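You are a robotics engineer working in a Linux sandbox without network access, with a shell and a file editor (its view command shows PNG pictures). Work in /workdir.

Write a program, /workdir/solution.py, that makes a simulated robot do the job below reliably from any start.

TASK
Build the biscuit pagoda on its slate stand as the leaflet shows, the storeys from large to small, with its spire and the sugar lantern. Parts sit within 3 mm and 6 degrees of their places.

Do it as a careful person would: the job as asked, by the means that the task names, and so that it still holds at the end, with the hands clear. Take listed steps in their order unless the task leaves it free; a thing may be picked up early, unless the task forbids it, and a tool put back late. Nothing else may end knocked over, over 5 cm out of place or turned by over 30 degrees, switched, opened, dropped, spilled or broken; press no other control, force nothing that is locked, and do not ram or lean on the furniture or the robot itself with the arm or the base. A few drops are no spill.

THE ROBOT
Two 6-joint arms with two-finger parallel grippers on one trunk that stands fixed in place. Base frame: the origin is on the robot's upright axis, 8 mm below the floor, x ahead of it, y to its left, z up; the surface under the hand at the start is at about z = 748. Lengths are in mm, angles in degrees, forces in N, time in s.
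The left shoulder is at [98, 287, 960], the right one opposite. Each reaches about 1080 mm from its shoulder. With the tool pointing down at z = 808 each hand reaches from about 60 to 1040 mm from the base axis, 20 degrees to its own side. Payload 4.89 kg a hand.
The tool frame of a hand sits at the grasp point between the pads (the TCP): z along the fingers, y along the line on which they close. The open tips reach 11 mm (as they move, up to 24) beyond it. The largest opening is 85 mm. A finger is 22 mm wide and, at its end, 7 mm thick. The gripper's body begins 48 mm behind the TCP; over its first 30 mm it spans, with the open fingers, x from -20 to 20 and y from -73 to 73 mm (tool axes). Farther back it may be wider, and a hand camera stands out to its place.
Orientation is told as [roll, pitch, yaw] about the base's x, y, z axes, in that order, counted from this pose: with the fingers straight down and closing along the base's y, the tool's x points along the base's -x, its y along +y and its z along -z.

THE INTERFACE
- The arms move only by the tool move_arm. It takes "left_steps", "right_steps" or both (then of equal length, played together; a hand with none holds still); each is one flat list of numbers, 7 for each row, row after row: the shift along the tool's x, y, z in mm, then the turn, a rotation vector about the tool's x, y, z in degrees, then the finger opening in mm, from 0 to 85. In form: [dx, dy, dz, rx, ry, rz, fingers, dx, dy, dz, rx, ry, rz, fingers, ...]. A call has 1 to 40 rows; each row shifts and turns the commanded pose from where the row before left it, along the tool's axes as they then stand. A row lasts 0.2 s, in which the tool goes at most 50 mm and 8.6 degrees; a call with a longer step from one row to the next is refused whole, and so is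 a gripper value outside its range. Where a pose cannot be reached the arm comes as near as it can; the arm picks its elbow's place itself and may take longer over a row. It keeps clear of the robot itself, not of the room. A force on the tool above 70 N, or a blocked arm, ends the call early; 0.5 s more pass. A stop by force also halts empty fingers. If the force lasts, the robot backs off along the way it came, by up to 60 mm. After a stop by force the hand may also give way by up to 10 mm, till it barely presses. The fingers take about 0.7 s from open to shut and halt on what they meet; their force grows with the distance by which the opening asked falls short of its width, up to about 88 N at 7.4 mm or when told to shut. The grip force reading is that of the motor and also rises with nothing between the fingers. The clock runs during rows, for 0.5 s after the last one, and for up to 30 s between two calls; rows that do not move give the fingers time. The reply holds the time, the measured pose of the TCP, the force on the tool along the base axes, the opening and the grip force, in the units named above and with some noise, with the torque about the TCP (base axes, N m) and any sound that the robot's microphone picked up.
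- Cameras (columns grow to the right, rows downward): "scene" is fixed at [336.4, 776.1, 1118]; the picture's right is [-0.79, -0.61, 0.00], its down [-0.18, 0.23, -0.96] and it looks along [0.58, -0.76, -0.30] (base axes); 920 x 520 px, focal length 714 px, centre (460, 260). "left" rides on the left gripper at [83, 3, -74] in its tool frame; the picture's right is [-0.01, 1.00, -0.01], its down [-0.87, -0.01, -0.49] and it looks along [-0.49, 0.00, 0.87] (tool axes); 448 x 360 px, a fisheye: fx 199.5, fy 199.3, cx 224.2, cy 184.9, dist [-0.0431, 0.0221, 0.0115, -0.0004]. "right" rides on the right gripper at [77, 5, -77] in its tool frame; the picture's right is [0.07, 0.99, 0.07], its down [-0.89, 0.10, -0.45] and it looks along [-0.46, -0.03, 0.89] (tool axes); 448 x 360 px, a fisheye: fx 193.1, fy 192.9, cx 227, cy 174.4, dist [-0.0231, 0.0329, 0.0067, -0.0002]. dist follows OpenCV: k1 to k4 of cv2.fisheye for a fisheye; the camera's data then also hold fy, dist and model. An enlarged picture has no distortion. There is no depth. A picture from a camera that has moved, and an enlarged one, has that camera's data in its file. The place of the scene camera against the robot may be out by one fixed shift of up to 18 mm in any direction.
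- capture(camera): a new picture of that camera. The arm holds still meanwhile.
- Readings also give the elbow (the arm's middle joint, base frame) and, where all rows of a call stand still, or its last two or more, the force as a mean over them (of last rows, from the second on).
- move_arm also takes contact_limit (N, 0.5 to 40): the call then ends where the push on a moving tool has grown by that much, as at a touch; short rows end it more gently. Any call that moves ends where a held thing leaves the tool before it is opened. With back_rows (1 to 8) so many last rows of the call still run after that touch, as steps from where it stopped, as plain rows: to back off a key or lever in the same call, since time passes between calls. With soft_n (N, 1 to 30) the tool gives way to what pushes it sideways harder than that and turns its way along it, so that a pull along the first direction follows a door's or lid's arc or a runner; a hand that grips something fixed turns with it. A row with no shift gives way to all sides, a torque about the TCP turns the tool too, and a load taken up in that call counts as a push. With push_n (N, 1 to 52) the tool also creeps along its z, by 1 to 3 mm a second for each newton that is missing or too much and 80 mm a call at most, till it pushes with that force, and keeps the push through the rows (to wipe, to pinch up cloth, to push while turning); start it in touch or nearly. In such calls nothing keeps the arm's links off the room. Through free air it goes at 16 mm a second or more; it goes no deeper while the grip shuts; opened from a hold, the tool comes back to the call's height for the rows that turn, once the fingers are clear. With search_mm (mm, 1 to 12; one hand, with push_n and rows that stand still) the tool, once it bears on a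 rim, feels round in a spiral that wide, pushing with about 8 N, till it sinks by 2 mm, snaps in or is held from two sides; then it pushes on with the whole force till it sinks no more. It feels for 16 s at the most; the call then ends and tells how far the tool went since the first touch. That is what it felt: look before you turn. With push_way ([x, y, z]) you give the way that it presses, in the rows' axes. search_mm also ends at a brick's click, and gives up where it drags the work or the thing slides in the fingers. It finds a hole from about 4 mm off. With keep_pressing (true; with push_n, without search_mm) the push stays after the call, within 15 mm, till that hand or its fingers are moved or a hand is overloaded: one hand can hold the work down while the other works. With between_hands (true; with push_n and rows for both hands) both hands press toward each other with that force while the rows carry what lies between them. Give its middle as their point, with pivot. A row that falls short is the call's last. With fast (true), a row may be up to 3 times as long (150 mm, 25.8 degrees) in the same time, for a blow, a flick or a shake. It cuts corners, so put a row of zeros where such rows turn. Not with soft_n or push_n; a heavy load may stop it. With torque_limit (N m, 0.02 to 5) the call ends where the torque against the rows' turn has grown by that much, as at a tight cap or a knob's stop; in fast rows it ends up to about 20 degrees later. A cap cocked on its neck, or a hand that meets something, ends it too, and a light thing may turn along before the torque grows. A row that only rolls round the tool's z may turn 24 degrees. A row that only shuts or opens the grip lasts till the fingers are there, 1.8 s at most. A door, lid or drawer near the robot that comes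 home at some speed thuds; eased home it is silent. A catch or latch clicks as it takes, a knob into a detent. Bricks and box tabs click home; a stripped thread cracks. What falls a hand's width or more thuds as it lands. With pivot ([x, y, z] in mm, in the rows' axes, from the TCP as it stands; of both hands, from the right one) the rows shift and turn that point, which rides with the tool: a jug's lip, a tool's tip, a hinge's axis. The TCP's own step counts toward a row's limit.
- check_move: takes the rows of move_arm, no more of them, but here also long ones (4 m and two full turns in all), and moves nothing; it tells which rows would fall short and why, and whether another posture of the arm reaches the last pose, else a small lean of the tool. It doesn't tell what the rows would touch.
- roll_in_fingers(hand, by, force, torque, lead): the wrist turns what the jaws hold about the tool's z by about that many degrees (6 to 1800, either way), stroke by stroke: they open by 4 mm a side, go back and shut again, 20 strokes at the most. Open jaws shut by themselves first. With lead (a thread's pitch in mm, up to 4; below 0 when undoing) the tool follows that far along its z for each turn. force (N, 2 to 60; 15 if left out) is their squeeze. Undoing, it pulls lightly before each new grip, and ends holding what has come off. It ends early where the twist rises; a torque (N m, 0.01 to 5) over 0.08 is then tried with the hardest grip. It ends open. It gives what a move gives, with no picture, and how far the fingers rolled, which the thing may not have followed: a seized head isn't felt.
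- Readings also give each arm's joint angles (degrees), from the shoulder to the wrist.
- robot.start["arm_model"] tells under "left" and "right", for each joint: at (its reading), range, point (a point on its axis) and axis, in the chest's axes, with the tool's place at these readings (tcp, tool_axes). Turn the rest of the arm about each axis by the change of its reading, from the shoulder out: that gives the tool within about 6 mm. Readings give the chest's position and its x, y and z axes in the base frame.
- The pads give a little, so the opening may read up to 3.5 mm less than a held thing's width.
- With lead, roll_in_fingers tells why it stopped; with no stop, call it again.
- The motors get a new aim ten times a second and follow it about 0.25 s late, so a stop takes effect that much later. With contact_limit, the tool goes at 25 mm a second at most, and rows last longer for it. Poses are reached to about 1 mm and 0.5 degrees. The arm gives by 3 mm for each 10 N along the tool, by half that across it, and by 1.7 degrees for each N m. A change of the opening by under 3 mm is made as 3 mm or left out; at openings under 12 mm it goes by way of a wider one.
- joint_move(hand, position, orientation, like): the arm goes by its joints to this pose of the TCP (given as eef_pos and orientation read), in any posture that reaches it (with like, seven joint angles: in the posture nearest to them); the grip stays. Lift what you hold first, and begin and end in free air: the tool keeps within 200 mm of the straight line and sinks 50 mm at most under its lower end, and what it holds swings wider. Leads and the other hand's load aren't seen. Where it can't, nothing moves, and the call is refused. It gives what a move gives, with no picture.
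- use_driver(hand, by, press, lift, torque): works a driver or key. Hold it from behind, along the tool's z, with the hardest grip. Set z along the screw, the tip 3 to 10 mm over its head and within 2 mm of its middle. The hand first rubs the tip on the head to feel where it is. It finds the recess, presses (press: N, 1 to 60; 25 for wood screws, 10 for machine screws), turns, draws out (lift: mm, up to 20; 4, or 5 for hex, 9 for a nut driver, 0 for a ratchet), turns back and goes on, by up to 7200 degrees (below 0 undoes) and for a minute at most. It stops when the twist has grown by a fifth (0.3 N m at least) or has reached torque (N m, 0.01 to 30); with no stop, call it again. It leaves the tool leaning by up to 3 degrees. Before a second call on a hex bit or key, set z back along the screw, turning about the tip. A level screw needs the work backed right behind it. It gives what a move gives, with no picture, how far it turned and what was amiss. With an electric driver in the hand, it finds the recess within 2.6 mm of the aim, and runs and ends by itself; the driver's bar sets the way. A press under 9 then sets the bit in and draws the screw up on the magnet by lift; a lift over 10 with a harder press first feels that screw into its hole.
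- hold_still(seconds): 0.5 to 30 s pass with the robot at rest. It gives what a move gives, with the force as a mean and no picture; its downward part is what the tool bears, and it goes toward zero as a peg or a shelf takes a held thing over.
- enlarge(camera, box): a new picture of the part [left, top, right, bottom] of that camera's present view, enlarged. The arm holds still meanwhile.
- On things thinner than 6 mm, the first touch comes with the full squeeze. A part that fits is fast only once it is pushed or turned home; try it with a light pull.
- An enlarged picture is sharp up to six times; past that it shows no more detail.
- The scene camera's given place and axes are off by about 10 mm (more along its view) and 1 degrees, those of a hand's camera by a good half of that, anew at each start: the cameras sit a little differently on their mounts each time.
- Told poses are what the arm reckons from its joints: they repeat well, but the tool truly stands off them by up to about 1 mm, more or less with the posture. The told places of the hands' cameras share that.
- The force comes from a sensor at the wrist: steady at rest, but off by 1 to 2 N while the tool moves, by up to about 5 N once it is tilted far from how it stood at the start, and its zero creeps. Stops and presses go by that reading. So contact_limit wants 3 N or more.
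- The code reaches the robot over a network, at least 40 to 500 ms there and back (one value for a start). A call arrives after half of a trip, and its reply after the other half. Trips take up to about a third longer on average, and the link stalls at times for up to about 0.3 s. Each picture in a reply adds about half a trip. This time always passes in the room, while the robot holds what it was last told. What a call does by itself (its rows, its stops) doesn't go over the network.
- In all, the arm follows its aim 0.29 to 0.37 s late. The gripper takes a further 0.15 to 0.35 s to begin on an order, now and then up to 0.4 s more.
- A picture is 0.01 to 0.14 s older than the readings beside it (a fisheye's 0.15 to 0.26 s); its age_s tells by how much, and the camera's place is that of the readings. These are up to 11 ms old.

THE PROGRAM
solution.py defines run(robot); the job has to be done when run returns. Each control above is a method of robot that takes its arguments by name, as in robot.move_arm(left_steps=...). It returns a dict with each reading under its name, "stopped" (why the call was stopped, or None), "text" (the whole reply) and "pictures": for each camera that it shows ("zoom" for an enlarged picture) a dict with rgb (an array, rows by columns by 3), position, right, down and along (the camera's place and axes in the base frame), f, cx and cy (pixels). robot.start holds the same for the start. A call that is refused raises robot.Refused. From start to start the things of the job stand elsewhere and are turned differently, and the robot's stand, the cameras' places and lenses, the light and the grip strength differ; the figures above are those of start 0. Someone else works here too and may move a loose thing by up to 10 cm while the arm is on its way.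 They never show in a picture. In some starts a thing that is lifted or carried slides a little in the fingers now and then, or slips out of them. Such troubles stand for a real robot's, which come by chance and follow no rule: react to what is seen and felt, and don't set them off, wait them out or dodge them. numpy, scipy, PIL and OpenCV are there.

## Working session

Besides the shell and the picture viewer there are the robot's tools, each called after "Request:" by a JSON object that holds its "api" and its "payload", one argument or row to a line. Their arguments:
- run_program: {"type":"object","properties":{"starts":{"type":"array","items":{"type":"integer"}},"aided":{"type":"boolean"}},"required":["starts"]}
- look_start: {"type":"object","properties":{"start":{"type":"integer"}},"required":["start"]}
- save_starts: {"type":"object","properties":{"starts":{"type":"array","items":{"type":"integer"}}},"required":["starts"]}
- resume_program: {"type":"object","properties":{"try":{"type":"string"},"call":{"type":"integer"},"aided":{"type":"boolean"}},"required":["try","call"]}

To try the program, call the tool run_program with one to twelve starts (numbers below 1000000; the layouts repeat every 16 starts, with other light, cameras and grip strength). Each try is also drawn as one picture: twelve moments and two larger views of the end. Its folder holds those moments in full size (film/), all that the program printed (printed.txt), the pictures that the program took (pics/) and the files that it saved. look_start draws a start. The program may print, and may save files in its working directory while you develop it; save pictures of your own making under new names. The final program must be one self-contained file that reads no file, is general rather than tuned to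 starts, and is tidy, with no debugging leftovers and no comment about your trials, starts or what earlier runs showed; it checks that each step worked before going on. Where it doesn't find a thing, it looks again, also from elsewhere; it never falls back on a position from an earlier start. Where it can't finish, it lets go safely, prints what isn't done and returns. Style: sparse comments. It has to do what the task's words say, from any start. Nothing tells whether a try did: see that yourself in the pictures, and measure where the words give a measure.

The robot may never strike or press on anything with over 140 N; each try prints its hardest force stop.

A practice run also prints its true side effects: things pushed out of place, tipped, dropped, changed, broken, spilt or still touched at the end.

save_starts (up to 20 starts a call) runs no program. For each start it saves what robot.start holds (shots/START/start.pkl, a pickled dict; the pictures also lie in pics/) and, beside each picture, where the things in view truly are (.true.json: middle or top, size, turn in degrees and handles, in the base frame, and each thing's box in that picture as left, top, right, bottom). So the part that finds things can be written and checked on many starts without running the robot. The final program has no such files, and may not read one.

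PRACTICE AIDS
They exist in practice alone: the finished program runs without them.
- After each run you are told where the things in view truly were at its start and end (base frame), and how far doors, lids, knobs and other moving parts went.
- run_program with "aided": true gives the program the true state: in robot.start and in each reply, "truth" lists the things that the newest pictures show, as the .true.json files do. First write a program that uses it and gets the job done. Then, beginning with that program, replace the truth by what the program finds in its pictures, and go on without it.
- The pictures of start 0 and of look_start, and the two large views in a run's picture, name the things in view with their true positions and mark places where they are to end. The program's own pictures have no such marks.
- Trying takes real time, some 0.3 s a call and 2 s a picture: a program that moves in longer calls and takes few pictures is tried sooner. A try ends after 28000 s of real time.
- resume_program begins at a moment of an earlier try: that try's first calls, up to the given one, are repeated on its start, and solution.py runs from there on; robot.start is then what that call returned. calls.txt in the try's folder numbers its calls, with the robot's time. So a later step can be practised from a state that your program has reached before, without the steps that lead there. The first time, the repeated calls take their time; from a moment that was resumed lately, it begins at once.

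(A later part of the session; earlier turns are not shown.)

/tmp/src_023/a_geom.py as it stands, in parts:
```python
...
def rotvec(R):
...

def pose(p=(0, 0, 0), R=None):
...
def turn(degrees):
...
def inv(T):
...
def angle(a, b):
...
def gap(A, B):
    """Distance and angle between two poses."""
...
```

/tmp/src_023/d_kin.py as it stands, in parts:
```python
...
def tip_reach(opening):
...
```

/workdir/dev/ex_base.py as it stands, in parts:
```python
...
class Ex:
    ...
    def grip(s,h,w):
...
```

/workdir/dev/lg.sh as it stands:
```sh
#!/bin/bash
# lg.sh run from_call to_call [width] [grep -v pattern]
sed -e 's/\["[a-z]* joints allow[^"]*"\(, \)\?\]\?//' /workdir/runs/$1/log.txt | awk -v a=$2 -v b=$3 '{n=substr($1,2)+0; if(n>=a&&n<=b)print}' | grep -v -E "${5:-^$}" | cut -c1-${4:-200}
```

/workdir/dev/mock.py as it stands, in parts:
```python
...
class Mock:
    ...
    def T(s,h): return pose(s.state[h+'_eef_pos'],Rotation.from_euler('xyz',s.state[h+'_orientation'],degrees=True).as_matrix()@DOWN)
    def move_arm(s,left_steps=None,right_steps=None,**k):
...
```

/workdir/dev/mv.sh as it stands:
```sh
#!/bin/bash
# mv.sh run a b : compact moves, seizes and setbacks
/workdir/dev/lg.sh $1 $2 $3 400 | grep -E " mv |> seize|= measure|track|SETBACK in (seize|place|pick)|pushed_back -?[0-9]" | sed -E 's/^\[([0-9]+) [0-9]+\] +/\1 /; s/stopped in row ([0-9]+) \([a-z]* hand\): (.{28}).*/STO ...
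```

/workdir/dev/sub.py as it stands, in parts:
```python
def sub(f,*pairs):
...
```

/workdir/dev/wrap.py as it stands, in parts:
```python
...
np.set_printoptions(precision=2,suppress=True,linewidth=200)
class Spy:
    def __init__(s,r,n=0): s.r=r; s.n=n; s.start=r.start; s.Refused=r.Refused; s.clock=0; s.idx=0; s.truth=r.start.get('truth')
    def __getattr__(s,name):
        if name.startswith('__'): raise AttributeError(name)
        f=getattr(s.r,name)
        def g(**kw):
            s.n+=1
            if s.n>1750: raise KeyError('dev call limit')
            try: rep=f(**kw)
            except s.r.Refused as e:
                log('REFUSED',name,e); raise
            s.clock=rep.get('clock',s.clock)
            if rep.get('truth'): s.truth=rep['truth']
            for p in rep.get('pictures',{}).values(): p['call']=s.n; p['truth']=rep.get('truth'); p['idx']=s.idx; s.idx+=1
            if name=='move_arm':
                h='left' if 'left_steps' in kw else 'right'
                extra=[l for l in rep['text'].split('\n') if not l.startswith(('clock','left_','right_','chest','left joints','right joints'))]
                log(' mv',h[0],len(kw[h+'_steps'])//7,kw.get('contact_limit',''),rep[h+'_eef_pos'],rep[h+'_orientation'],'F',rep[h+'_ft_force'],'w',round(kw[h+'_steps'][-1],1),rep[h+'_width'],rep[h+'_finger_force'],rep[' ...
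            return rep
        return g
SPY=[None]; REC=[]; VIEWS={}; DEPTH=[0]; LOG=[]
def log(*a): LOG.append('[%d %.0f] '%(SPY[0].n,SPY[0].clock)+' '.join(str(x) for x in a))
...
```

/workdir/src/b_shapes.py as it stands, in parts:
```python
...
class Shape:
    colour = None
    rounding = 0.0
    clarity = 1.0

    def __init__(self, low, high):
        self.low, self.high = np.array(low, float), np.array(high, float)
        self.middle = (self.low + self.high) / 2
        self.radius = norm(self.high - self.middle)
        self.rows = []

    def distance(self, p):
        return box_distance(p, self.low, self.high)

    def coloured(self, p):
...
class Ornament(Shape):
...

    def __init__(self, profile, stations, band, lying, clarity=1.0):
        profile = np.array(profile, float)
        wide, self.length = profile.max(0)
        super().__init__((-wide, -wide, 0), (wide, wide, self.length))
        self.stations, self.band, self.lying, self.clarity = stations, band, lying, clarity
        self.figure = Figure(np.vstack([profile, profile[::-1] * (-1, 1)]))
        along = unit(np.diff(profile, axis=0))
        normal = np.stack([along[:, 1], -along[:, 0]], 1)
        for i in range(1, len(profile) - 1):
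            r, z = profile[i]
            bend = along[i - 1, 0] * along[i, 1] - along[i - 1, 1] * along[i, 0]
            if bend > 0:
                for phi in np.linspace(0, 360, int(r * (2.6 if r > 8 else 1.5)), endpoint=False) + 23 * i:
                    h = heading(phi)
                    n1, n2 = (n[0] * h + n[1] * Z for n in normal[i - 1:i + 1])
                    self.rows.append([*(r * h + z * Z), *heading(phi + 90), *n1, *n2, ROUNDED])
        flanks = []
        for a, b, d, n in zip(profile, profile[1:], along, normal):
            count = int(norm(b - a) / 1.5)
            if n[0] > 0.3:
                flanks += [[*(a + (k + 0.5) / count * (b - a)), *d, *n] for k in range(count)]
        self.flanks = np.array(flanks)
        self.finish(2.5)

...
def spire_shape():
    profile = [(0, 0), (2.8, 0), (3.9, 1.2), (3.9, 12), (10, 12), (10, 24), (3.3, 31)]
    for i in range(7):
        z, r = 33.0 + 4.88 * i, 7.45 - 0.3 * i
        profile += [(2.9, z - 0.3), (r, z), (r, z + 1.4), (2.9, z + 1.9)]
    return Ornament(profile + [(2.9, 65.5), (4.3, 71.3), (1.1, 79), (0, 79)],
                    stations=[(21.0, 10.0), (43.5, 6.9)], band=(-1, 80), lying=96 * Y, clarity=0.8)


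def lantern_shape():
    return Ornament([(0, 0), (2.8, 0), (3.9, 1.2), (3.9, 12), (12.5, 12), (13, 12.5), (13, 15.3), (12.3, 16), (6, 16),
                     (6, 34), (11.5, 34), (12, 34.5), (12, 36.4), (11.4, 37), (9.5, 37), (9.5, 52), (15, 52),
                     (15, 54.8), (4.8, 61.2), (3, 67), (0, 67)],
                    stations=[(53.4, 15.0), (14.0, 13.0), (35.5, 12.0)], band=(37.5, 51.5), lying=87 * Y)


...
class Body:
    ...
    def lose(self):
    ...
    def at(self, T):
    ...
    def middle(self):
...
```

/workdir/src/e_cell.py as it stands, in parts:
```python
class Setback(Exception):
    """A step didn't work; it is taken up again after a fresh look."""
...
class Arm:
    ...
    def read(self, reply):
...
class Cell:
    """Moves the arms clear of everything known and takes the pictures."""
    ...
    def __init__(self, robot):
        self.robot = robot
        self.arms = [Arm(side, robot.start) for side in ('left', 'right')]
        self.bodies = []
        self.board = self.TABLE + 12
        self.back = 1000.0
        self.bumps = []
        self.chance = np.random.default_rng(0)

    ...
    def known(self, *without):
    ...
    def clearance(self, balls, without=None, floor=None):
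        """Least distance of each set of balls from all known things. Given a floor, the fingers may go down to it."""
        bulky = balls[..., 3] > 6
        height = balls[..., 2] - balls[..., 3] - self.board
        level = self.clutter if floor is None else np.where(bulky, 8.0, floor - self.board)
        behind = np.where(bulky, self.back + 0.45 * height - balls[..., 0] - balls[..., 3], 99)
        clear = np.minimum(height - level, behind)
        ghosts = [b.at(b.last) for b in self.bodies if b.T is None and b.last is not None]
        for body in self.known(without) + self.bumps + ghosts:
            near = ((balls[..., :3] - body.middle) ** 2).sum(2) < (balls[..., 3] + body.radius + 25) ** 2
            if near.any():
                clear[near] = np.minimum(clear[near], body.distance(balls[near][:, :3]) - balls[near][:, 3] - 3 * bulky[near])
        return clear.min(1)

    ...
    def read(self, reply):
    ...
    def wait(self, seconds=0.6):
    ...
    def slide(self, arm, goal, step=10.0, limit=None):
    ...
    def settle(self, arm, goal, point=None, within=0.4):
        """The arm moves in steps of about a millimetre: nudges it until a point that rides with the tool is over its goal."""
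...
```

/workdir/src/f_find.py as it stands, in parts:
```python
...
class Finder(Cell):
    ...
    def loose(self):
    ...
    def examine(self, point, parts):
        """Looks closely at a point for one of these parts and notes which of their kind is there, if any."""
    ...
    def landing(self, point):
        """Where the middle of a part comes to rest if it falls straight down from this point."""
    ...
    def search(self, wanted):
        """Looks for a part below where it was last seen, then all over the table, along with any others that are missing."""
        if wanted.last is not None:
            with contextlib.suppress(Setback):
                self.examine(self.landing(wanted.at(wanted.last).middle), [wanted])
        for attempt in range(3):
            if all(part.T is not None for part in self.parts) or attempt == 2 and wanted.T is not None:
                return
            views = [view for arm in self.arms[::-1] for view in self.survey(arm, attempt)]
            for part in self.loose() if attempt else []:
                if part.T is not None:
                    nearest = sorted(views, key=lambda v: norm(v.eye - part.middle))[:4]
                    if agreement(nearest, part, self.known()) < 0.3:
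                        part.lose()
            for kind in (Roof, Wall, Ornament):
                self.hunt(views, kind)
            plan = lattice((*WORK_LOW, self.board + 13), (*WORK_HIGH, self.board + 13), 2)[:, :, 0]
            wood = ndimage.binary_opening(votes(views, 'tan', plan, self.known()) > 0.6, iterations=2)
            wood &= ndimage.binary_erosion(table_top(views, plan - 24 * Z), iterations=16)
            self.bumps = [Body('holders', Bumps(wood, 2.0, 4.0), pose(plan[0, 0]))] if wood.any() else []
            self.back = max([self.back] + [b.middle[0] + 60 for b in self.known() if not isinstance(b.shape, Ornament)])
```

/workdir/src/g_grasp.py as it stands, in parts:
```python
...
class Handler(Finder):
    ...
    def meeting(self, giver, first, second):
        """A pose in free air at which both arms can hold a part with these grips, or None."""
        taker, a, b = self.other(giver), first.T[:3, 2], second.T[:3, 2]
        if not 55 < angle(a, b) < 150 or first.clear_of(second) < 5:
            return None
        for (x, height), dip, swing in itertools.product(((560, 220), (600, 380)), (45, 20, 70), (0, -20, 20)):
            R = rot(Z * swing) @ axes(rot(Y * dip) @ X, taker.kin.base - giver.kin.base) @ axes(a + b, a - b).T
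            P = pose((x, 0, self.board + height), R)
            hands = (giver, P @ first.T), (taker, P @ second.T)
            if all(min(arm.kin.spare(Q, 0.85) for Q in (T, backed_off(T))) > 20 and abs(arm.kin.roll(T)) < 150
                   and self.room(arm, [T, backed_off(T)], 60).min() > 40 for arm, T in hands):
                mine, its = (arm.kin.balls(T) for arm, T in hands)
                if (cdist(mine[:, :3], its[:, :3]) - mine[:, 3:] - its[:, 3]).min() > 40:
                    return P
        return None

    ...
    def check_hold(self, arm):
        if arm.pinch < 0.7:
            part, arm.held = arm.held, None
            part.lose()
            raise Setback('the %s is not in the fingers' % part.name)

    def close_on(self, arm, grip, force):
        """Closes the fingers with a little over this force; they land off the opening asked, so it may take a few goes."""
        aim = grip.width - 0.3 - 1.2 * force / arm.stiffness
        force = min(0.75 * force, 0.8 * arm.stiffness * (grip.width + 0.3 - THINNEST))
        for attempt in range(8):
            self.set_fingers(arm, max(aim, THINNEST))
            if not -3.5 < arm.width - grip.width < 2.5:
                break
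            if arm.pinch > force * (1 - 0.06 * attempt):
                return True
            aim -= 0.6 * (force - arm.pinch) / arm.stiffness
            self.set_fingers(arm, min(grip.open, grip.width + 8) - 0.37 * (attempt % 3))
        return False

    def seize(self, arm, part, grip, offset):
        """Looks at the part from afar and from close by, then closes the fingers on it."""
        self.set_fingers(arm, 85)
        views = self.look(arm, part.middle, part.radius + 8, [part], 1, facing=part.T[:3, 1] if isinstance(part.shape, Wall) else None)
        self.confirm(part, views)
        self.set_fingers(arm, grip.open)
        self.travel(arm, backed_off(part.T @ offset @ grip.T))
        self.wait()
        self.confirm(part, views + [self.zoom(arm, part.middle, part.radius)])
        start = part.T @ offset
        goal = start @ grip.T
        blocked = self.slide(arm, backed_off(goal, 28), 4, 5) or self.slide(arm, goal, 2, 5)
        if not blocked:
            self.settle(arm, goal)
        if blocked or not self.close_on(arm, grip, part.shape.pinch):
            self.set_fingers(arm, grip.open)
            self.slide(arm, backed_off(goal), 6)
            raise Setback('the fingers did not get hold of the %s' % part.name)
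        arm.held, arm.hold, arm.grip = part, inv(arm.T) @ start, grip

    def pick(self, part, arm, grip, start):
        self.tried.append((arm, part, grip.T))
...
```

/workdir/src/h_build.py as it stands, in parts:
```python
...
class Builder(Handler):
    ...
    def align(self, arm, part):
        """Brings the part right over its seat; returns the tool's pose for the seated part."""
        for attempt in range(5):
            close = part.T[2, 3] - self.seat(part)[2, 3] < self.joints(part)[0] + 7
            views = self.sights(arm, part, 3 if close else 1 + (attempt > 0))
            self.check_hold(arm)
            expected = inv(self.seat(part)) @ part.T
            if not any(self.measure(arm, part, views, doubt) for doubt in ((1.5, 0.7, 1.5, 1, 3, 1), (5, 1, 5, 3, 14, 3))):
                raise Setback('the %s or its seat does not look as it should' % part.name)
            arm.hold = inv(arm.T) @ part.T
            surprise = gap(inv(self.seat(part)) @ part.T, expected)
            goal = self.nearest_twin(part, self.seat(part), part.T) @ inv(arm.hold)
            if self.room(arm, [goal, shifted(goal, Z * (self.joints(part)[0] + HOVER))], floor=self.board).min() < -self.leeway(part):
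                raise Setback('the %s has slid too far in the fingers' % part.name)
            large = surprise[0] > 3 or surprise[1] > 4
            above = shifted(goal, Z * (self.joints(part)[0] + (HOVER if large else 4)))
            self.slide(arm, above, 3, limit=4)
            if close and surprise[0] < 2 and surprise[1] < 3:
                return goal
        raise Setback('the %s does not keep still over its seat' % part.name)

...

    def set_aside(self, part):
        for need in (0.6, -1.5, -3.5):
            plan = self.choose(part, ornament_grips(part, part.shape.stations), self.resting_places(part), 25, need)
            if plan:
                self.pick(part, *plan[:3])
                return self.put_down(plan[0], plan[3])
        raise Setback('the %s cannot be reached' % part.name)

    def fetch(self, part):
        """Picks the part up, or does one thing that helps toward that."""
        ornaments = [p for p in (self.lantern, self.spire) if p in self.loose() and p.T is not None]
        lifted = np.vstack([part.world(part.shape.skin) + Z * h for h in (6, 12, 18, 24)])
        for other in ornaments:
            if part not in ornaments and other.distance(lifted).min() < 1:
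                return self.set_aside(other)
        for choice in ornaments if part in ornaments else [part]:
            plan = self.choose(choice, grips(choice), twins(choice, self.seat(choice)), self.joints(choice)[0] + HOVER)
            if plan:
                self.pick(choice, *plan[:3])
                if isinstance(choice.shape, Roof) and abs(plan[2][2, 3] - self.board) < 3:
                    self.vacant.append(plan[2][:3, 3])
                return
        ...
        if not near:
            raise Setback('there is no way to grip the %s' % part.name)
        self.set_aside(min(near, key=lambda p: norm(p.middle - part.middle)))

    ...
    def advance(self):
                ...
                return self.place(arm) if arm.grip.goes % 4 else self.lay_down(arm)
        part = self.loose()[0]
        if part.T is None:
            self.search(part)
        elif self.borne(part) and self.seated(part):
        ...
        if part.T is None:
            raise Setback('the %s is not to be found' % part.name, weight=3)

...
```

```bash
cd /workdir && python dev/show.py 027_start17 3 raw; dev/mv.sh 027_start17 86 92 190
```

```text
3 [('spire', ['0.84/106', '0.74/125'], '0.98')]
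86 mv r 3 [879.7,-359.4,874.0] [0.5,-30.2,4.6] F [1.1,-1.1,0.2] w 29.8 30.0 0.1 
87 mv r 7 [939.5,-345.4,812.6] [-0.3,-6.4,20.0] F [0.1,-0.3,0.9] w 29.8 30.0 0.1 
89 R3 track spire [85,89] q 1.00 [965.48 -336.39 750.19] [-179.93 83.64 20.01] moved 1.02 0.28
90 mv r 6 5 [942.0,-344.7,792.4] [0.2,-6.3,19.9] F [0.5,-0.1,0.9] w 29.8 30.0 0.1 
91 mv r 15 5 [944.5,-344.0,772.6] [0.3,-6.3,19.9] F [0.0,-1.1,1.5] w 29.8 30.4 0.2 STOP14 the force on the tool change
92 mv r 10 [939.1,-345.5,813.6] [-0.1,-6.7,19.9] F [0.1,-0.1,0.1] w 29.8 30.0 0.0 
92 !! SETBACK in seize the fingers did not get hold of the spire
92 !! SETBACK in pick the fingers did not get hold of the spire
```

View /tmp/a.png

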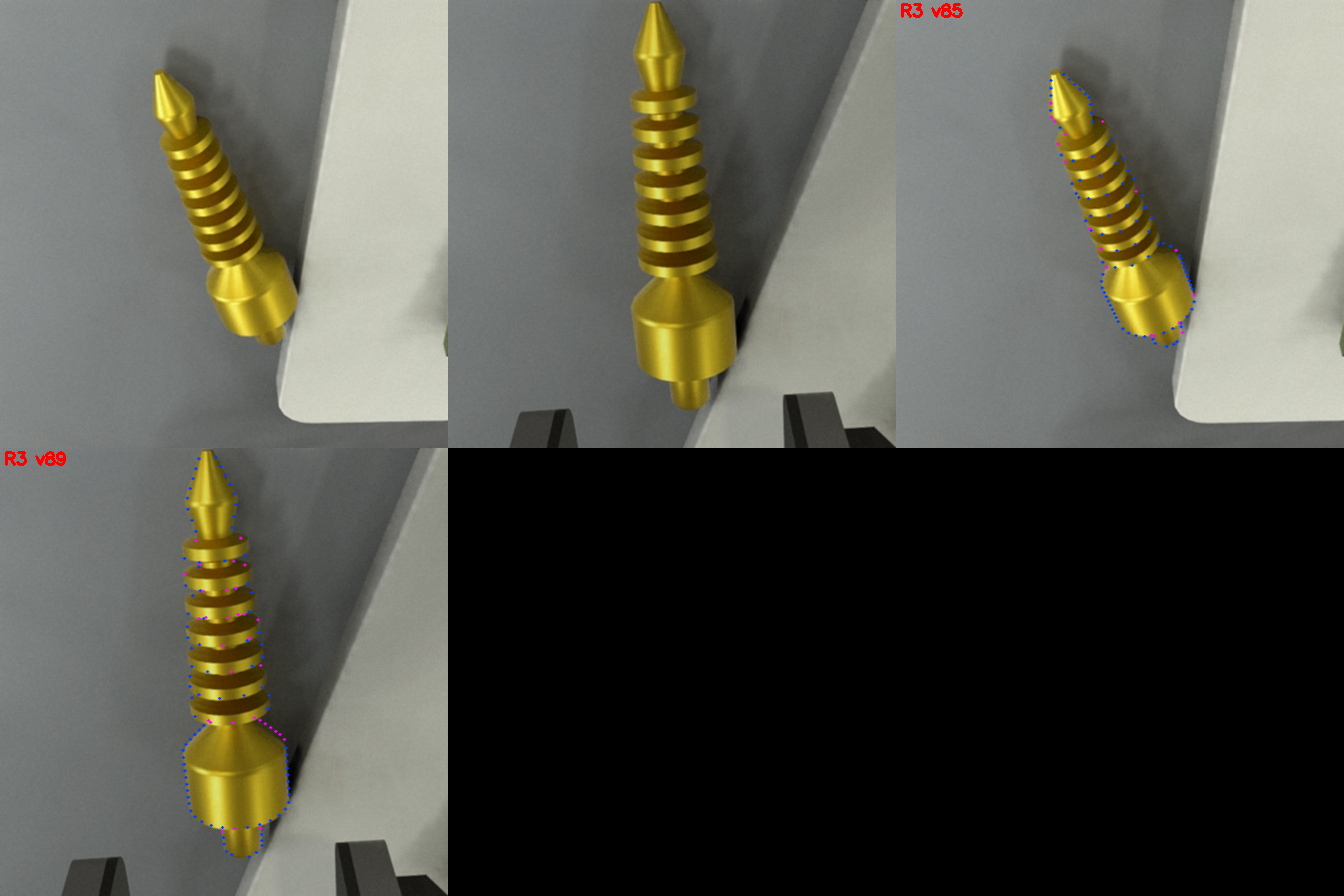

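```bash
cd /workdir && cat dev/run_full.py dev/restore.py dev/mkresume.py dev/sub.py; cat dev/mock.py | head -120
```

```text
for n in ('find_stand','calibrate','search','examine'): _trace(Finder,n)
for n in ('choose','choose_handover','confirm','seize','pick','hand_over','let_go','put_down'): _trace(Handler,n)
for n in ('watch_stand','review','align','lower','pushed_back','insert','place','lay_down','set_aside','fetch'): _trace(Builder,n)
_trace(Cell,'look')
Grip.__repr__=lambda g:'Grip(%s w%.1f c%.2f)'%(brief(g.T),g.width,g.cost)
_rk=ranked
def ranked(views,trials,others):
    DEPTH[0]+=1; r=_rk(views,trials,others); DEPTH[0]-=1
    log('  ranked',[v.lens['call'] for v in views],'; '.join('%s %.2f'%(b.name,q) for q,b in r),brief(r[0][1].T)); return r
_ms=Builder.measure
def _measure(s,arm,part,views,doubt):
    r=_ms(s,arm,part,views,doubt)
    log('= measure',part.name,r,[v.lens['call'] for v in views],'q',*['%.2f'%agreement(views,b,s.known()) for b in [part]+s.supports(part)[-2:]],'rel',brief(inv(s.nearest_twin(part,s.seat(part),part.T))@part.T),'hold',brief(inv(arm.T)@part.T))
    return r
Builder.measure=_measure
def _state(s):
    return dict(bodies=[(b.name,b.T,b.scale) for b in s.bodies],board=s.board,back=s.back,bumps=[(b.T,np.packbits(b.shape.table<0),b.shape.table.shape) for b in s.bumps],
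      arms=[dict(mount=a.mount,bias=a.bias,opening=a.opening,stiffness=a.stiffness,held=a.held and a.held.name,hold=a.hold,grip=a.grip and dict(a.grip.__dict__)) for a in s.arms],placed=[p.name for p in s.placed],vacant=list(s.vacant),last=[b.last for b in s.bodies])
STATES={}
_adv=Builder.advance
def _advance(s):
    STATES[SPY[0].n]=_pk.loads(_pk.dumps(_state(s))); log('STATE'); return _adv(s)
Builder.advance=_advance
_run=run
def run(robot):
    SPY[0]=Spy(robot)
    try: _run(SPY[0])
    finally:
        dump(); _pk.dump(dict(states=STATES,start=robot.start),open('states.pkl','wb'))
        print('calls',SPY[0].n,'clock',SPY[0].clock,'cpu %.0f'%_time.process_time())
def restore(b,S):
    by={x.name:x for x in b.bodies}
    for n,T,s in S['bodies']: by[n].T,by[n].scale=T,s
    for x,l in zip(b.bodies,S.get('last',[])): x.last=l
    b.board,b.back=S['board'],S['back']; b.placed=[by[n] for n in S['placed']]
    for k,v in S.get('more',dict(vacant=S.get('vacant'))).items(): setattr(b,k,v)
    b.bumps=[Body('holders',Bumps(np.unpackbits(m)[:sh[0]*sh[1]].reshape(sh)>0,2.0,4.0),T) for T,m,sh in S['bumps']]
    for a,d in zip(b.arms,S['arms']):
        a.mount,a.bias,a.opening,a.hold,a.stiffness=d['mount'],d['bias'],d['opening'],d['hold'],d.get('stiffness') or 5.0
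        a.held=by.get(d['held'])
        if d['grip']: a.grip=Grip.__new__(Grip); a.grip.__dict__.update(dict(d['grip'],goes=0))
        a.read(b.robot.start)
# mkresume.py RUN CALL -> solution.py that goes on from the state at that call (prints the call to resume at)
import sys,pickle,glob,base64,zlib
D=pickle.load(open('/workdir/runs/%s/states.pkl'%sys.argv[1],'rb')); c=max(k for k in D['states'] if k<=int(sys.argv[2]))
import numpy as np
st={k:v for k,v in D['start'].items() if k in('arm_model','chest position','chest axes') or k.startswith(('left_','right_'))}
st['pictures']={h:{k:(np.zeros(np.shape(v),np.uint8) if k=='rgb' else v) for k,v in D['start']['pictures'][h].items() if k!='truth'} for h in('left','right')}
blob=base64.b64encode(zlib.compress(pickle.dumps((c,D['states'][c],st)))).decode()
src=''.join(open(f).read() for f in sorted(glob.glob('/workdir/src/*.py'))+['/workdir/dev/wrap.py','/workdir/dev/run_full.py','/workdir/dev/restore.py'])
src+='''
import base64,zlib
_C,_S,_ST=_pk.loads(zlib.decompress(base64.b64decode(%r)))
def _cal(s):
    s.robot.start=s.robot.r.start; restore(s,_S)
    %s
Builder.calibrate=_cal
def run(robot):
    SPY[0]=Spy(robot,_C); SPY[0].start=_ST
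    try: _run(SPY[0])
    finally:
        dump(); _pk.dump(dict(states=STATES,start=_ST),open('states.pkl','wb'))
        print('calls',SPY[0].n,'clock',SPY[0].clock,'cpu %%.0f'%%_time.process_time())
'''%(blob,sys.argv[3] if len(sys.argv)>3 else '')
open('/workdir/solution.py','w').write(src); print('resume at',c)
def sub(f,*pairs):
    f=f if f.startswith('/') else '/workdir/src/'+f
    s=open(f).read()
    for a,b in pairs:
        assert s.count(a)==1,(f,s.count(a),a); s=s.replace(a,b)
    open(f,'w').write(s)
def cut(f,a,b,new):
    f=f if f.startswith('/') else '/workdir/src/'+f
    s=open(f).read(); i=s.index(a); j=s.index(b,i+1) if b else len(s)
    open(f,'w').write(s[:i]+new+s[j:])
exec(open('/workdir/dev/lib.py').read())
import json
class Mock:
    class Refused(Exception): pass
    def __init__(s,start):
        s.start=start; s.state={k:v for k,v in start.items() if k.startswith(('left_','right_'))}; s.calls=0; s.rows=0; s.pics=0
    def T(s,h): return pose(s.state[h+'_eef_pos'],Rotation.from_euler('xyz',s.state[h+'_orientation'],degrees=True).as_matrix()@DOWN)
    def move_arm(s,left_steps=None,right_steps=None,**k):
        s.calls+=1
        for h,st in (('left',left_steps),('right',right_steps)):
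            if st is None: continue
            T=s.T(h)
            for r in np.reshape(st,(-1,7)):
                assert norm(r[:3])<=50 and norm(r[3:6])<=8.6,r
                T=T@pose(r[:3],rot(r[3:6])); s.rows+=1
            s.state[h+'_eef_pos']=T[:3,3]; s.state[h+'_orientation']=Rotation.from_matrix(T[:3,:3]@DOWN).as_euler('xyz',degrees=True); s.state[h+'_width']=r[6]+0.7; s.state[h+'_finger_force']=12 if r[6] else 70
        return dict(s.state,stopped=None)
    def hold_still(s,seconds): s.calls+=1; return dict(s.state,stopped=None)
    def capture(s,camera): s.pics+=1; return dict(pictures={camera:s.start['pictures'][camera]})
    def enlarge(s,camera,box): s.pics+=1; return dict(pictures={'zoom':s.start['pictures'][camera]})
track=lambda *a,**k:0.9; agreement=lambda *a,**k:0.9; refine=lambda *a,**k:None
Cell.view_of=lambda self,arm,p: View(p,arm.T@arm.camera,np.zeros((1,4)))
def setup(n):
    start=pickle.load(open('/workdir/shots/%d/start.pkl'%n,'rb')); seen={}
    for f in glob.glob('/workdir/shots/%d/pics/*.true.json'%n):
        for t in json.load(open(f))['things']: seen[t['name'],t['tilt']>170]=t
    s=seen['slate pagoda stand',False]['size'][0]/210
    m=Mock(start); b=Builder(m)
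    for t in true_bodies(seen.values(),s):
        w=t.name.split()
        p=b.stand if 'slate' in w else b.spire if 'spire' in w else b.lantern if 'lantern' in w else next(p for p in b.parts if p.name.startswith(w[0]) and ('roof' in p.name if 'roof' in w else p.name.endswith('down' if 'dn' in w else 'up')))
        p.T,p.scale=t.T,s
        if isinstance(p.shape,Ornament) and p.T[2,2]<0.9:
            flip=(p.T[0,2]>0) if p.T[2,2]<0.3 else p.T[1,2]<0
            if flip: p.T=pose(p.middle,rot(Z*180))@shifted(p.T,-p.middle)
    b.board=b.stand.world((0,0,-24))[2]; pass
    b.back=max([b.back]+[x.middle[0]+60 for x in b.known() if not isinstance(x.shape,Ornament)])
    return m,b
if __name__=='__main__':
  for n in sys.argv[1:]:
    m,b=setup(int(n.split('start')[-1])%16); out=[]; b.calibrate=lambda:[b.gauge_fingers(a) for a in b.arms]
    if '_' in n:
        by={x.name:x for x in b.bodies}
        for nm,T,s in pickle.load(open('/workdir/runs/%s/state.pkl'%n,'rb'))['bodies']: by[nm].T,by[nm].scale=T,s
        b.board=b.stand.world((0,0,-24))[2]
        for p in b.parts[:8]:
            if isinstance(p.shape,Roof): b.vacant.append(p.T[:3,3])
            p.T=b.seat(p); b.placed.append(p)
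    if any(p.T is None for p in b.parts): print(n,'no truth for',[p.name for p in b.parts if p.T is None]); continue
    ch=b.choose
    def choose(part,*a,**k):
        t=time.time(); p=ch(part,*a,**k); nm=''.join(w[0] for w in part.name.split() if w!='slot')
        out.append('%s:%s'%(nm,'NONE' if not p else '%s%d/%d%s'%(p[0].side[0].upper(),angle((p[2]@p[1].T)[:3,2],-Z),angle((p[3]@p[1].T)[:3,2],-Z),'*%d'%round(angle(p[2][:3,2],part.T[:3,2])) if angle(p[2][:3,2],part.T[:3,2])>1 else ''))+('(%ds)'%(time.time()-t) if time.time()-t>5 else ''))
        return p
    b.choose=choose
    ho=b.hand_over
    b.hand_over=lambda *a:(out.append('HANDOVER'),ho(*a))
    adv=b.advance; fails=[0]
    def advance():
        if fails[0]>2: raise KeyError
        try: return adv()
        except Setback: fails[0]+=1; raise
    b.advance=advance
    t=time.time()
    with contextlib.suppress(KeyError): b.build()
    pass; b.withdraw()
    print(n,len(b.placed),' '.join(out),'calls',m.calls,'rows',m.rows,'pics',m.pics,'%.0fs'%(time.time()-t),flush=True)
```

```bash
cd /workdir && cp -r src /tmp/src_024 && python - <<'E'
exec(open('dev/sub.py').read())
sub('b_shapes.py',
 ("    clarity = 1.0\n\n    def __init__(self, low, high)","    clarity = 1.0\n    squeeze = 0.0\n\n    def __init__(self, low, high)"),
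 ("def __init__(self, profile, stations, band, lying, clarity=1.0):","def __init__(self, profile, stations, band, lying, clarity=1.0, squeeze=0.0):"),
 ("self.stations, self.band, self.lying, self.clarity = stations, band, lying, clarity","self.stations, self.band, self.lying, self.clarity, self.squeeze = stations, band, lying, clarity, squeeze"),
 ("stations=[(21.0, 10.0), (43.5, 6.9)]","stations=[(21.0, 10.0), (43.5, 6.9), (58.0, 6.3)]"),
 ("band=(37.5, 51.5), lying=87 * Y)","band=(37.5, 51.5), lying=87 * Y, squeeze=3.2)"))
sub('e_cell.py',
 ("        self.bumps = []\n","        self.bumps, self.snags = [], []\n"),
 ("self.known(without) + self.bumps + ghosts","self.known(without) + self.bumps + self.snags + ghosts"))
sub('g_grasp.py',
 ('''    def close_on(self, arm, grip, force):
        """Closes the fingers with a little over this force; they land off the opening asked, so it may take a few goes."""
        aim = grip.width - 0.3 - 1.2 * force / arm.stiffness
        force = min(0.75 * force,''','''    def close_on(self, arm, grip, shape):
        """Closes the fingers with the force that suits the shape; they land off the opening asked, so it may take a few goes."""
        aim = grip.width - max(0.3 + 1.2 * shape.pinch / arm.stiffness, shape.squeeze)
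        force = min(0.75 * shape.pinch,'''),
 ('''        if not blocked:
            self.settle(arm, goal)
        if blocked or not self.close_on(arm, grip, part.shape.pinch):''','''        if blocked:
            self.note_snags(arm)
        else:
            self.settle(arm, goal)
        if blocked or not self.close_on(arm, grip, part.shape):'''),
 ('''    def seize(self, arm''','''    def note_snags(self, arm):
        """Marks the room beyond both fingertips as taken."""
        corner = np.array([-11, arm.width / 2, tip_reach(arm.width) + 1.5])
        self.snags += [Body('snag', Shape(corner, corner + (22, 7, 12)), arm.T @ turn(Z * spin)) for spin in (0, 180)]

    def seize(self, arm'''),
 ("        arm.held, arm.hold, arm.grip = part, inv(arm.T) @ start, grip\n","        arm.held, arm.hold, arm.grip = part, inv(arm.T) @ start, grip\n        self.snags = []\n"),
 ("((560, 220), (600, 380))","((700, 220), (680, 380), (560, 220))"))
sub('h_build.py',
 ("            self.slide(arm, above, 3, limit=4)\n            if close","            self.slide(arm, above, 3, limit=4)\n            self.check_hold(arm)\n            if close"),
 ("        raise Setback('the %s cannot be reached' % part.name)","        self.give_up_on(part)"),
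 ("            raise Setback('there is no way to grip the %s' % part.name)\n","            self.give_up_on(part)\n"),
 ("    def set_aside(self, part):","""    def give_up_on(self, part):
        self.snags = []
        part.lose()
        raise Setback('there is no way to grip the %s' % part.name, weight=2)

    def set_aside(self, part):"""))
E
cat > dev/drops.py <<'E'
# practice harness: lets go of parts on purpose at random moments of their carry, to exercise the recovery
_play=Cell.play; DROP=dict(left=None,part=None)
def _dplay(s,arm,way,**o):
    if arm.held is None or arm.held is not DROP['part'] or DROP['left'] is None: return _play(s,arm,way,**o)
    w=np.cumsum([0.3*(sum(gap(a,b))>0.1)+min(1,gap(a,b)[0]/15) for a,b in zip([arm.T]+way,way)])
    if w[-1]<DROP['left']: DROP['left']-=w[-1]; return _play(s,arm,way,**o)
    k=min(int(np.searchsorted(w,DROP['left'])),35); DROP['left']=None
    way=(way+[way[-1]]*4)[:k+4]
    rows=[[*D[:3,3],*rotvec(D),arm.opening if i<k else min(85,arm.grip.width+9)] for i,D in enumerate(inv(a)@b for a,b in zip([arm.T]+way,way))]
    DROP['at']=arm.held.at(way[k+1]@arm.hold).middle-s.stand.T[:3,3]; log('INJECT drop',arm.held.name,DROP['at'])
    s.read(s.robot.move_arm(**{arm.side+'_steps':[float(x) for r in rows for x in r]}))
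    s.wait(0.5); _play(s,arm,[arm.T]*3)
    return 'the held thing left the tool'
Cell.play=_dplay
def ex(b,n):
    rng=np.random.default_rng(n+SEED)
    quota={p.name:(int(rng.random()<PW) if isinstance(p.shape,Wall) else int(rng.random()<PR) if isinstance(p.shape,Roof) else NO) for p in b.parts}
    pk=b.pick; pending=[None]; bad=[]
    def report(how):
        if pending[0]:
            p,c=pending[0]; T=inv(pose(b.stand.T[:3,3]))@p.T if p.T is not None else None
            print(' %s @%d %s -> %s %s +%d %s'%(p.name,c,DROP['at'].round().astype(int),'?' if T is None else '%s t%d'%(p.at(T).middle.round().astype(int),angle(T[:3,2],Z)),how,SPY[0].n-c,'; '.join(bad))); pending[0]=None
        bad.clear()
    setbacks=0
    for _ in range(150):
        if len(b.placed)==11: break
        held=[a.held for a in b.arms if a.held]; cnt=len(b.placed)
        if held and max(a.pinch for a in b.arms)>0.7:
            if pending[0] and pending[0][0] is held[0]: setbacks=0; report('ok')
            if quota[held[0].name] and DROP['left'] is None:
                quota[held[0].name]-=1; DROP.update(part=held[0],left=rng.uniform(1,30),at=None)
        armed=DROP['left'] is not None
        try: b.advance()
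        except (Setback,b.robot.Refused) as e:
            if not any(x in str(e) for x in('left the tool','not in the fingers')) or setbacks>1: bad.append(str(e).replace('the ','')[:34])
            b.wait(1.0); setbacks+=getattr(e,'weight',1)+3*('to be found' in str(e))
        if armed and DROP['left'] is None: pending[0]=(DROP['part'],SPY[0].n)
        if len(b.placed)>cnt: report('placed'); setbacks=0; DROP['left']=None
        if setbacks>7: report('GAVE UP'); break
    print('placed',len(b.placed),bad)
SEED,PW,PR,NO=0,0.15,0.7,3
E
sed -i 's/if s.n>1750/if s.n>LIMIT/; s/^class Spy:/LIMIT=1900\nclass Spy:/' dev/wrap.py; echo 'LIMIT=2600' >> dev/drops.py
(python dev/mock.py 0 8 & python dev/mock.py 14 2; wait) 2>&1 | cut -c1-250
```

```text
0 11 lwu:L0/0 lwd:L0/0 lr:L24/24 mwu:L0/0 mwd:L0/0 mr:R29/30 swu:L0/0 swd:L0/0 sr:L0/0 sl:R14/15 s:L0/0 calls 460 rows 2691 pics 168 21s
14 11 lwu:L0/0 lwd:L0/0 lr:R6/6 mwu:L0/0 mwd:L0/0 mr:R0/0 swu:L0/0 swd:L0/0 sr:R0/0 sl:R27/59 s:R6/90 calls 456 rows 2767 pics 169 23s
8 11 lwu:L0/0 lwd:L15/14*3 lr:R0/0 mwu:L0/0 mwd:L0/0 mr:R0/0 swu:L15/14*3 swd:L0/0 sl:R25/11 sr:R0/0 sl:R42/45(5s) s:L7/90 calls 468 rows 2854 pics 170 31s
2 11 lwu:L0/0 lwd:L0/0 lr:R29/29 mwu:L14/14 mwd:L0/0 mr:R29/29 swu:L14/14 swd:L10/10 sr:L18/18 sl:R59/59(7s) s:L7/90 calls 453 rows 2754 pics 168 31s
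```

```bash
cd /workdir && python - <<'E'
exec(open('dev/sub.py').read())
sub('h_build.py',
 ("        part = self.loose()[0]\n        if part.T is None:\n            self.search(part)","        part = min(self.loose(), key=lambda p: p.T is not None or p.last is None)\n        if part.T is None:\n            self.search(part)"))
sub('f_find.py',
 ("                self.examine(self.landing(wanted.at(wanted.last).middle), [wanted])\n","                self.examine(self.landing(wanted.at(wanted.last).middle), [wanted])\n            wanted.last = None\n"))
E
python dev/mkex.py dev/drops.py 024_start22 024_start34 024_start32 024_start39 024_start46 024_start72 024_start20 024_start3 024_start17
```

```text
(no output)
```

Request:
{"api": "run_program", "payload": {
  "starts": [22,34,32,39],
  "aided": true
}}

```text
start 22: the program ran to its end; ended at 2567 s after 1240 calls; force stops 0; side effects: none; picture: runs/028_start22/film.png
truly, at the start (base frame, mm): slate pagoda stand middle [811.0, 144.0, 772.0], turned -33.0 degrees; large wall biscuit middle [741.0, 348.0, 794.0], turned 55.0 degrees; large chocolate roof middle [921.0, -104.0, 773.0], turned 99.0 degrees; large wall biscuit middle [965.0, 347.0, 794.0], turned 55.0 degrees; middle wall biscuit middle [889.0, 399.0, 794.0], turned 55.0 degrees; small wall biscuit middle [813.0, 452.0, 794.0], turned 55.0 degrees; middle chocolate roof middle [919.0, -255.0, 773.0], turned 177.0 degrees; small wall biscuit middle [817.0, 295.0, 794.0], turned 55.0 degrees; small chocolate roof middle [756.0, -86.0, 773.0], turned -87.0 degrees; middle wall biscuit middle [894.0, 243.0, 794.0], turned 55.0 degrees; gilded chocolate spire middle [682.0, -265.0, 799.0], turned -35.0 degrees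; sugar lantern middle [710.0, -384.0, 781.0], turned 129.0 degrees; ornament holder middle [768.0, -225.0, 768.0], turned -92.0 degrees; biscuit holder middle [853.0, 347.0, 767.0], turned -125.0 degrees
truly, at the end (base frame, mm): slate pagoda stand middle [811.0, 144.0, 772.0], turned -33.0 degrees; large wall biscuit middle [790.0, 157.0, 804.0], turned -122.0 degrees; large chocolate roof middle [790.0, 157.0, 837.0], turned 149.0 degrees; large wall biscuit middle [790.0, 157.0, 804.0], turned -32.0 degrees; middle wall biscuit middle [790.0, 156.0, 870.0], turned 59.0 degrees; small wall biscuit middle [790.0, 156.0, 936.0], turned -31.0 degrees; middle chocolate roof middle [790.0, 156.0, 903.0], turned -121.0 degrees; small wall biscuit middle [790.0, 156.0, 936.0], turned 59.0 degrees; small chocolate roof middle [790.0, 156.0, 969.0], turned 59.0 degrees; middle wall biscuit middle [790.0, 156.0, 870.0], turned -31.0 degrees; gilded chocolate spire middle [1060.0, -57.0, 757.0], turned 153.0 degrees; sugar lantern middle [854.0, 76.0, 797.0], turned 70.0 degrees; leaflet middle [1178.0, -8.0, 881.0], turned -84.0 degrees; white prep board middle [854.0, 105.0, 754.0], turned -92.0 degrees; ornament holder middle [768.0, -225.0, 768.0], turned -92.0 degrees; biscuit holder middle [853.0, 347.0, 767.0], turned -125.0 degrees
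 large roof @152 [ 1 -3 73] -> [   9 -110   20] t11 ok +75 
 small roof @625 [-11 -30 236] -> [  -5 -134   16] t9 ok +80 
 sugar lantern @772 [ -69 -497   40] -> [ -80 -504   -1] t87 ok +23 
 sugar lantern @801 [ -19 -310  109] -> [ -44 -244    9] t87 ok +82 
 spire @918 [ -69 -260  135] -> [ -73 -275   35] t0 ok +78 held thing left tool; spire is not in fingers
 spire @1027 [ -1   1 238] -> [ 270 -214  -27] t96 placed +181 
placed 10 []
calls 1240 clock 2567.3 cpu 244

start 34: the program ran to its end; ended at 2867 s after 963 calls; force stops 0; side effects: pagoda walla on the floor; picture: runs/028_start34/film.png
truly, at the start (base frame, mm): slate pagoda stand middle [904.0, 81.0, 758.0], turned -16.0 degrees; large wall biscuit middle [934.0, 183.0, 780.0], turned 156.0 degrees; large chocolate roof middle [938.0, -187.0, 759.0], turned -108.0 degrees; large wall biscuit middle [897.0, 394.0, 780.0], turned 156.0 degrees; middle wall biscuit middle [860.0, 314.0, 780.0], turned 156.0 degrees; small wall biscuit middle [824.0, 233.0, 780.0], turned -25.0 degrees; middle chocolate roof middle [920.0, -325.0, 759.0], turned -108.0 degrees; small wall biscuit middle [970.0, 264.0, 780.0], turned 156.0 degrees; small chocolate roof middle [776.0, -180.0, 759.0], turned -102.0 degrees; middle wall biscuit middle [1007.0, 344.0, 780.0], turned 156.0 degrees; gilded chocolate spire middle [637.0, -330.0, 743.0], turned 71.0 degrees; sugar lantern middle [780.0, -471.0, 766.0], turned 38.0 degrees; ornament holder middle [777.0, -303.0, 755.0], turned -95.0 degrees; white prep board middle [882.0, 28.0, 741.0], turned -95.0 degrees; biscuit holder middle [915.0, 289.0, 754.0], turned -24.0 degrees
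truly, at the end (base frame, mm): slate pagoda stand middle [904.0, 81.0, 758.0], turned -16.0 degrees; large wall biscuit middle [934.0, 183.0, 780.0], turned 156.0 degrees; large chocolate roof middle [938.0, -187.0, 759.0], turned -108.0 degrees; middle wall biscuit middle [860.0, 314.0, 780.0], turned 156.0 degrees; small wall biscuit middle [824.0, 233.0, 780.0], turned -25.0 degrees; middle chocolate roof middle [920.0, -325.0, 759.0], turned -108.0 degrees; small wall biscuit middle [970.0, 264.0, 780.0], turned 156.0 degrees; small chocolate roof middle [776.0, -180.0, 759.0], turned -102.0 degrees; middle wall biscuit middle [1007.0, 344.0, 780.0], turned 156.0 degrees; gilded chocolate spire middle [637.0, -330.0, 743.0], turned 71.0 degrees; sugar lantern middle [780.0, -471.0, 766.0], turned 38.0 degrees; biscuit holder middle [915.0, 289.0, 754.0], turned -24.0 degrees; ornament holder middle [777.0, -303.0, 755.0], turned -95.0 degrees; white prep board middle [882.0, 28.0, 741.0], turned -95.0 degrees
 large wall, slot up @48 [ 0  0 24] -> ? GAVE UP +915 large wall, slot up is not to be f; large wall, slot up is not to be f
placed 0 []
calls 963 clock 2867.1 cpu 1200

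start 32: the program ran to its end; ended at 1769 s after 1004 calls; force stops 0; side effects: none; picture: runs/028_start32/film.png
truly, at the start (base frame, mm): slate pagoda stand middle [799.0, 161.0, 771.0], turned -105.0 degrees; large wall biscuit middle [745.0, 346.0, 793.0], turned 76.0 degrees; large chocolate roof middle [908.0, -77.0, 772.0], turned 176.0 degrees; large wall biscuit middle [950.0, 421.0, 793.0], turned 76.0 degrees; middle wall biscuit middle [863.0, 443.0, 793.0], turned 76.0 degrees; small wall biscuit middle [775.0, 465.0, 793.0], turned 76.0 degrees; middle chocolate roof middle [888.0, -216.0, 772.0], turned 169.0 degrees; small wall biscuit middle [833.0, 324.0, 793.0], turned 76.0 degrees; small chocolate roof middle [732.0, -56.0, 772.0], turned 36.0 degrees; middle wall biscuit middle [920.0, 302.0, 793.0], turned 76.0 degrees; gilded chocolate spire middle [652.0, -166.0, 785.0], turned 119.0 degrees; sugar lantern middle [821.0, -284.0, 791.0], turned -80.0 degrees; ornament holder middle [756.0, -200.0, 767.0], turned -90.0 degrees
truly, at the end (base frame, mm): slate pagoda stand middle [799.0, 161.0, 771.0], turned -105.0 degrees; large wall biscuit middle [805.0, 184.0, 802.0], turned -15.0 degrees; large chocolate roof middle [805.0, 184.0, 834.0], turned 165.0 degrees; large wall biscuit middle [805.0, 184.0, 802.0], turned 75.0 degrees; middle wall biscuit middle [805.0, 184.0, 866.0], turned -15.0 degrees; small wall biscuit middle [804.0, 184.0, 931.0], turned 75.0 degrees; middle chocolate roof middle [805.0, 184.0, 899.0], turned -105.0 degrees; small wall biscuit middle [804.0, 184.0, 931.0], turned 165.0 degrees; small chocolate roof middle [804.0, 184.0, 963.0], turned 75.0 degrees; middle wall biscuit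 middle [805.0, 184.0, 866.0], turned 75.0 degrees; gilded chocolate spire middle [659.0, 78.0, 756.0], turned 179.0 degrees; sugar lantern middle [749.0, 101.0, 795.0], turned -39.0 degrees; white prep board middle [830.0, 149.0, 754.0], turned -90.0 degrees; ornament holder middle [756.0, -200.0, 767.0], turned -90.0 degrees; biscuit holder middle [848.0, 383.0, 766.0], turned -104.0 degrees
 large roof @289 [  2 -37  76] -> [  46 -107   24] t12 ok +73 
 sugar lantern @812 [ -59 -250   73] -> [ -55 -230   10] t87 ok +29 
 sugar lantern @847 [-56 -83  38] -> [-55 -83  13] t0 placed +17 
 spire @884 [-17 -42 267] -> [-146 -106  -27] t96 GAVE UP +120 fingers did not get hold of spire; fingers did not get hold of spire; there is no way to grip spire; fingers did not get hold of spire; fingers did not get hold of spire
placed 10 []
calls 1004 clock 1768.5 cpu 184

start 39: the program ran to its end; ended at 2104 s after 1064 calls; force stops 0; side effects: pagoda lantern on the floor; picture: runs/028_start39/film.png
truly, at the start (base frame, mm): slate pagoda stand middle [765.0, 136.0, 772.0], turned 105.0 degrees; large wall biscuit middle [901.0, 458.0, 794.0], turned -91.0 degrees; large chocolate roof middle [919.0, -58.0, 773.0], turned -87.0 degrees; large wall biscuit middle [718.0, 339.0, 794.0], turned -91.0 degrees; middle wall biscuit middle [808.0, 337.0, 794.0], turned -91.0 degrees; small wall biscuit middle [899.0, 335.0, 794.0], turned -91.0 degrees; middle chocolate roof middle [935.0, -207.0, 773.0], turned -86.0 degrees; small wall biscuit middle [811.0, 460.0, 794.0], turned -91.0 degrees; small chocolate roof middle [782.0, -75.0, 773.0], turned 75.0 degrees; middle wall biscuit middle [721.0, 462.0, 794.0], turned -91.0 degrees; gilded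 chocolate spire middle [753.0, -348.0, 757.0], turned 2.0 degrees; sugar lantern middle [710.0, -253.0, 792.0], turned 81.0 degrees; biscuit holder middle [810.0, 399.0, 767.0], turned 89.0 degrees; ornament holder middle [797.0, -207.0, 769.0], turned -86.0 degrees; white prep board middle [849.0, 142.0, 755.0], turned -86.0 degrees
truly, at the end (base frame, mm): slate pagoda stand middle [765.0, 136.0, 772.0], turned 105.0 degrees; large wall biscuit middle [771.0, 114.0, 803.0], turned -165.0 degrees; large chocolate roof middle [771.0, 113.0, 836.0], turned -75.0 degrees; large wall biscuit middle [771.0, 113.0, 803.0], turned 105.0 degrees; middle wall biscuit middle [771.0, 113.0, 868.0], turned -166.0 degrees; small wall biscuit middle [772.0, 112.0, 932.0], turned 104.0 degrees; middle chocolate roof middle [771.0, 113.0, 900.0], turned -76.0 degrees; small wall biscuit middle [772.0, 113.0, 932.0], turned -166.0 degrees; small chocolate roof middle [771.0, 112.0, 965.0], turned 104.0 degrees; middle wall biscuit middle [771.0, 113.0, 868.0], turned 104.0 degrees; gilded chocolate spire middle [753.0, -348.0, 757.0], turned 2.0 degrees; sugar lantern middle [527.0, 441.0, 22.0], turned -77.0 degrees; biscuit holder middle [809.0, 399.0, 767.0], turned 89.0 degrees; ornament holder middle [797.0, -207.0, 769.0], turned -86.0 degrees; white prep board middle [849.0, 142.0, 755.0], turned -86.0 degrees; leaflet middle [1175.0, 187.0, 881.0], turned -77.0 degrees
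 large roof @240 [ 0  0 59] -> [ 0  0 52] t0 placed +0 
 sugar lantern @657 [-111   19  147] -> ? GAVE UP +407 sugar lantern is not to be found
placed 9 []
calls 1064 clock 2104.2 cpu 322
```

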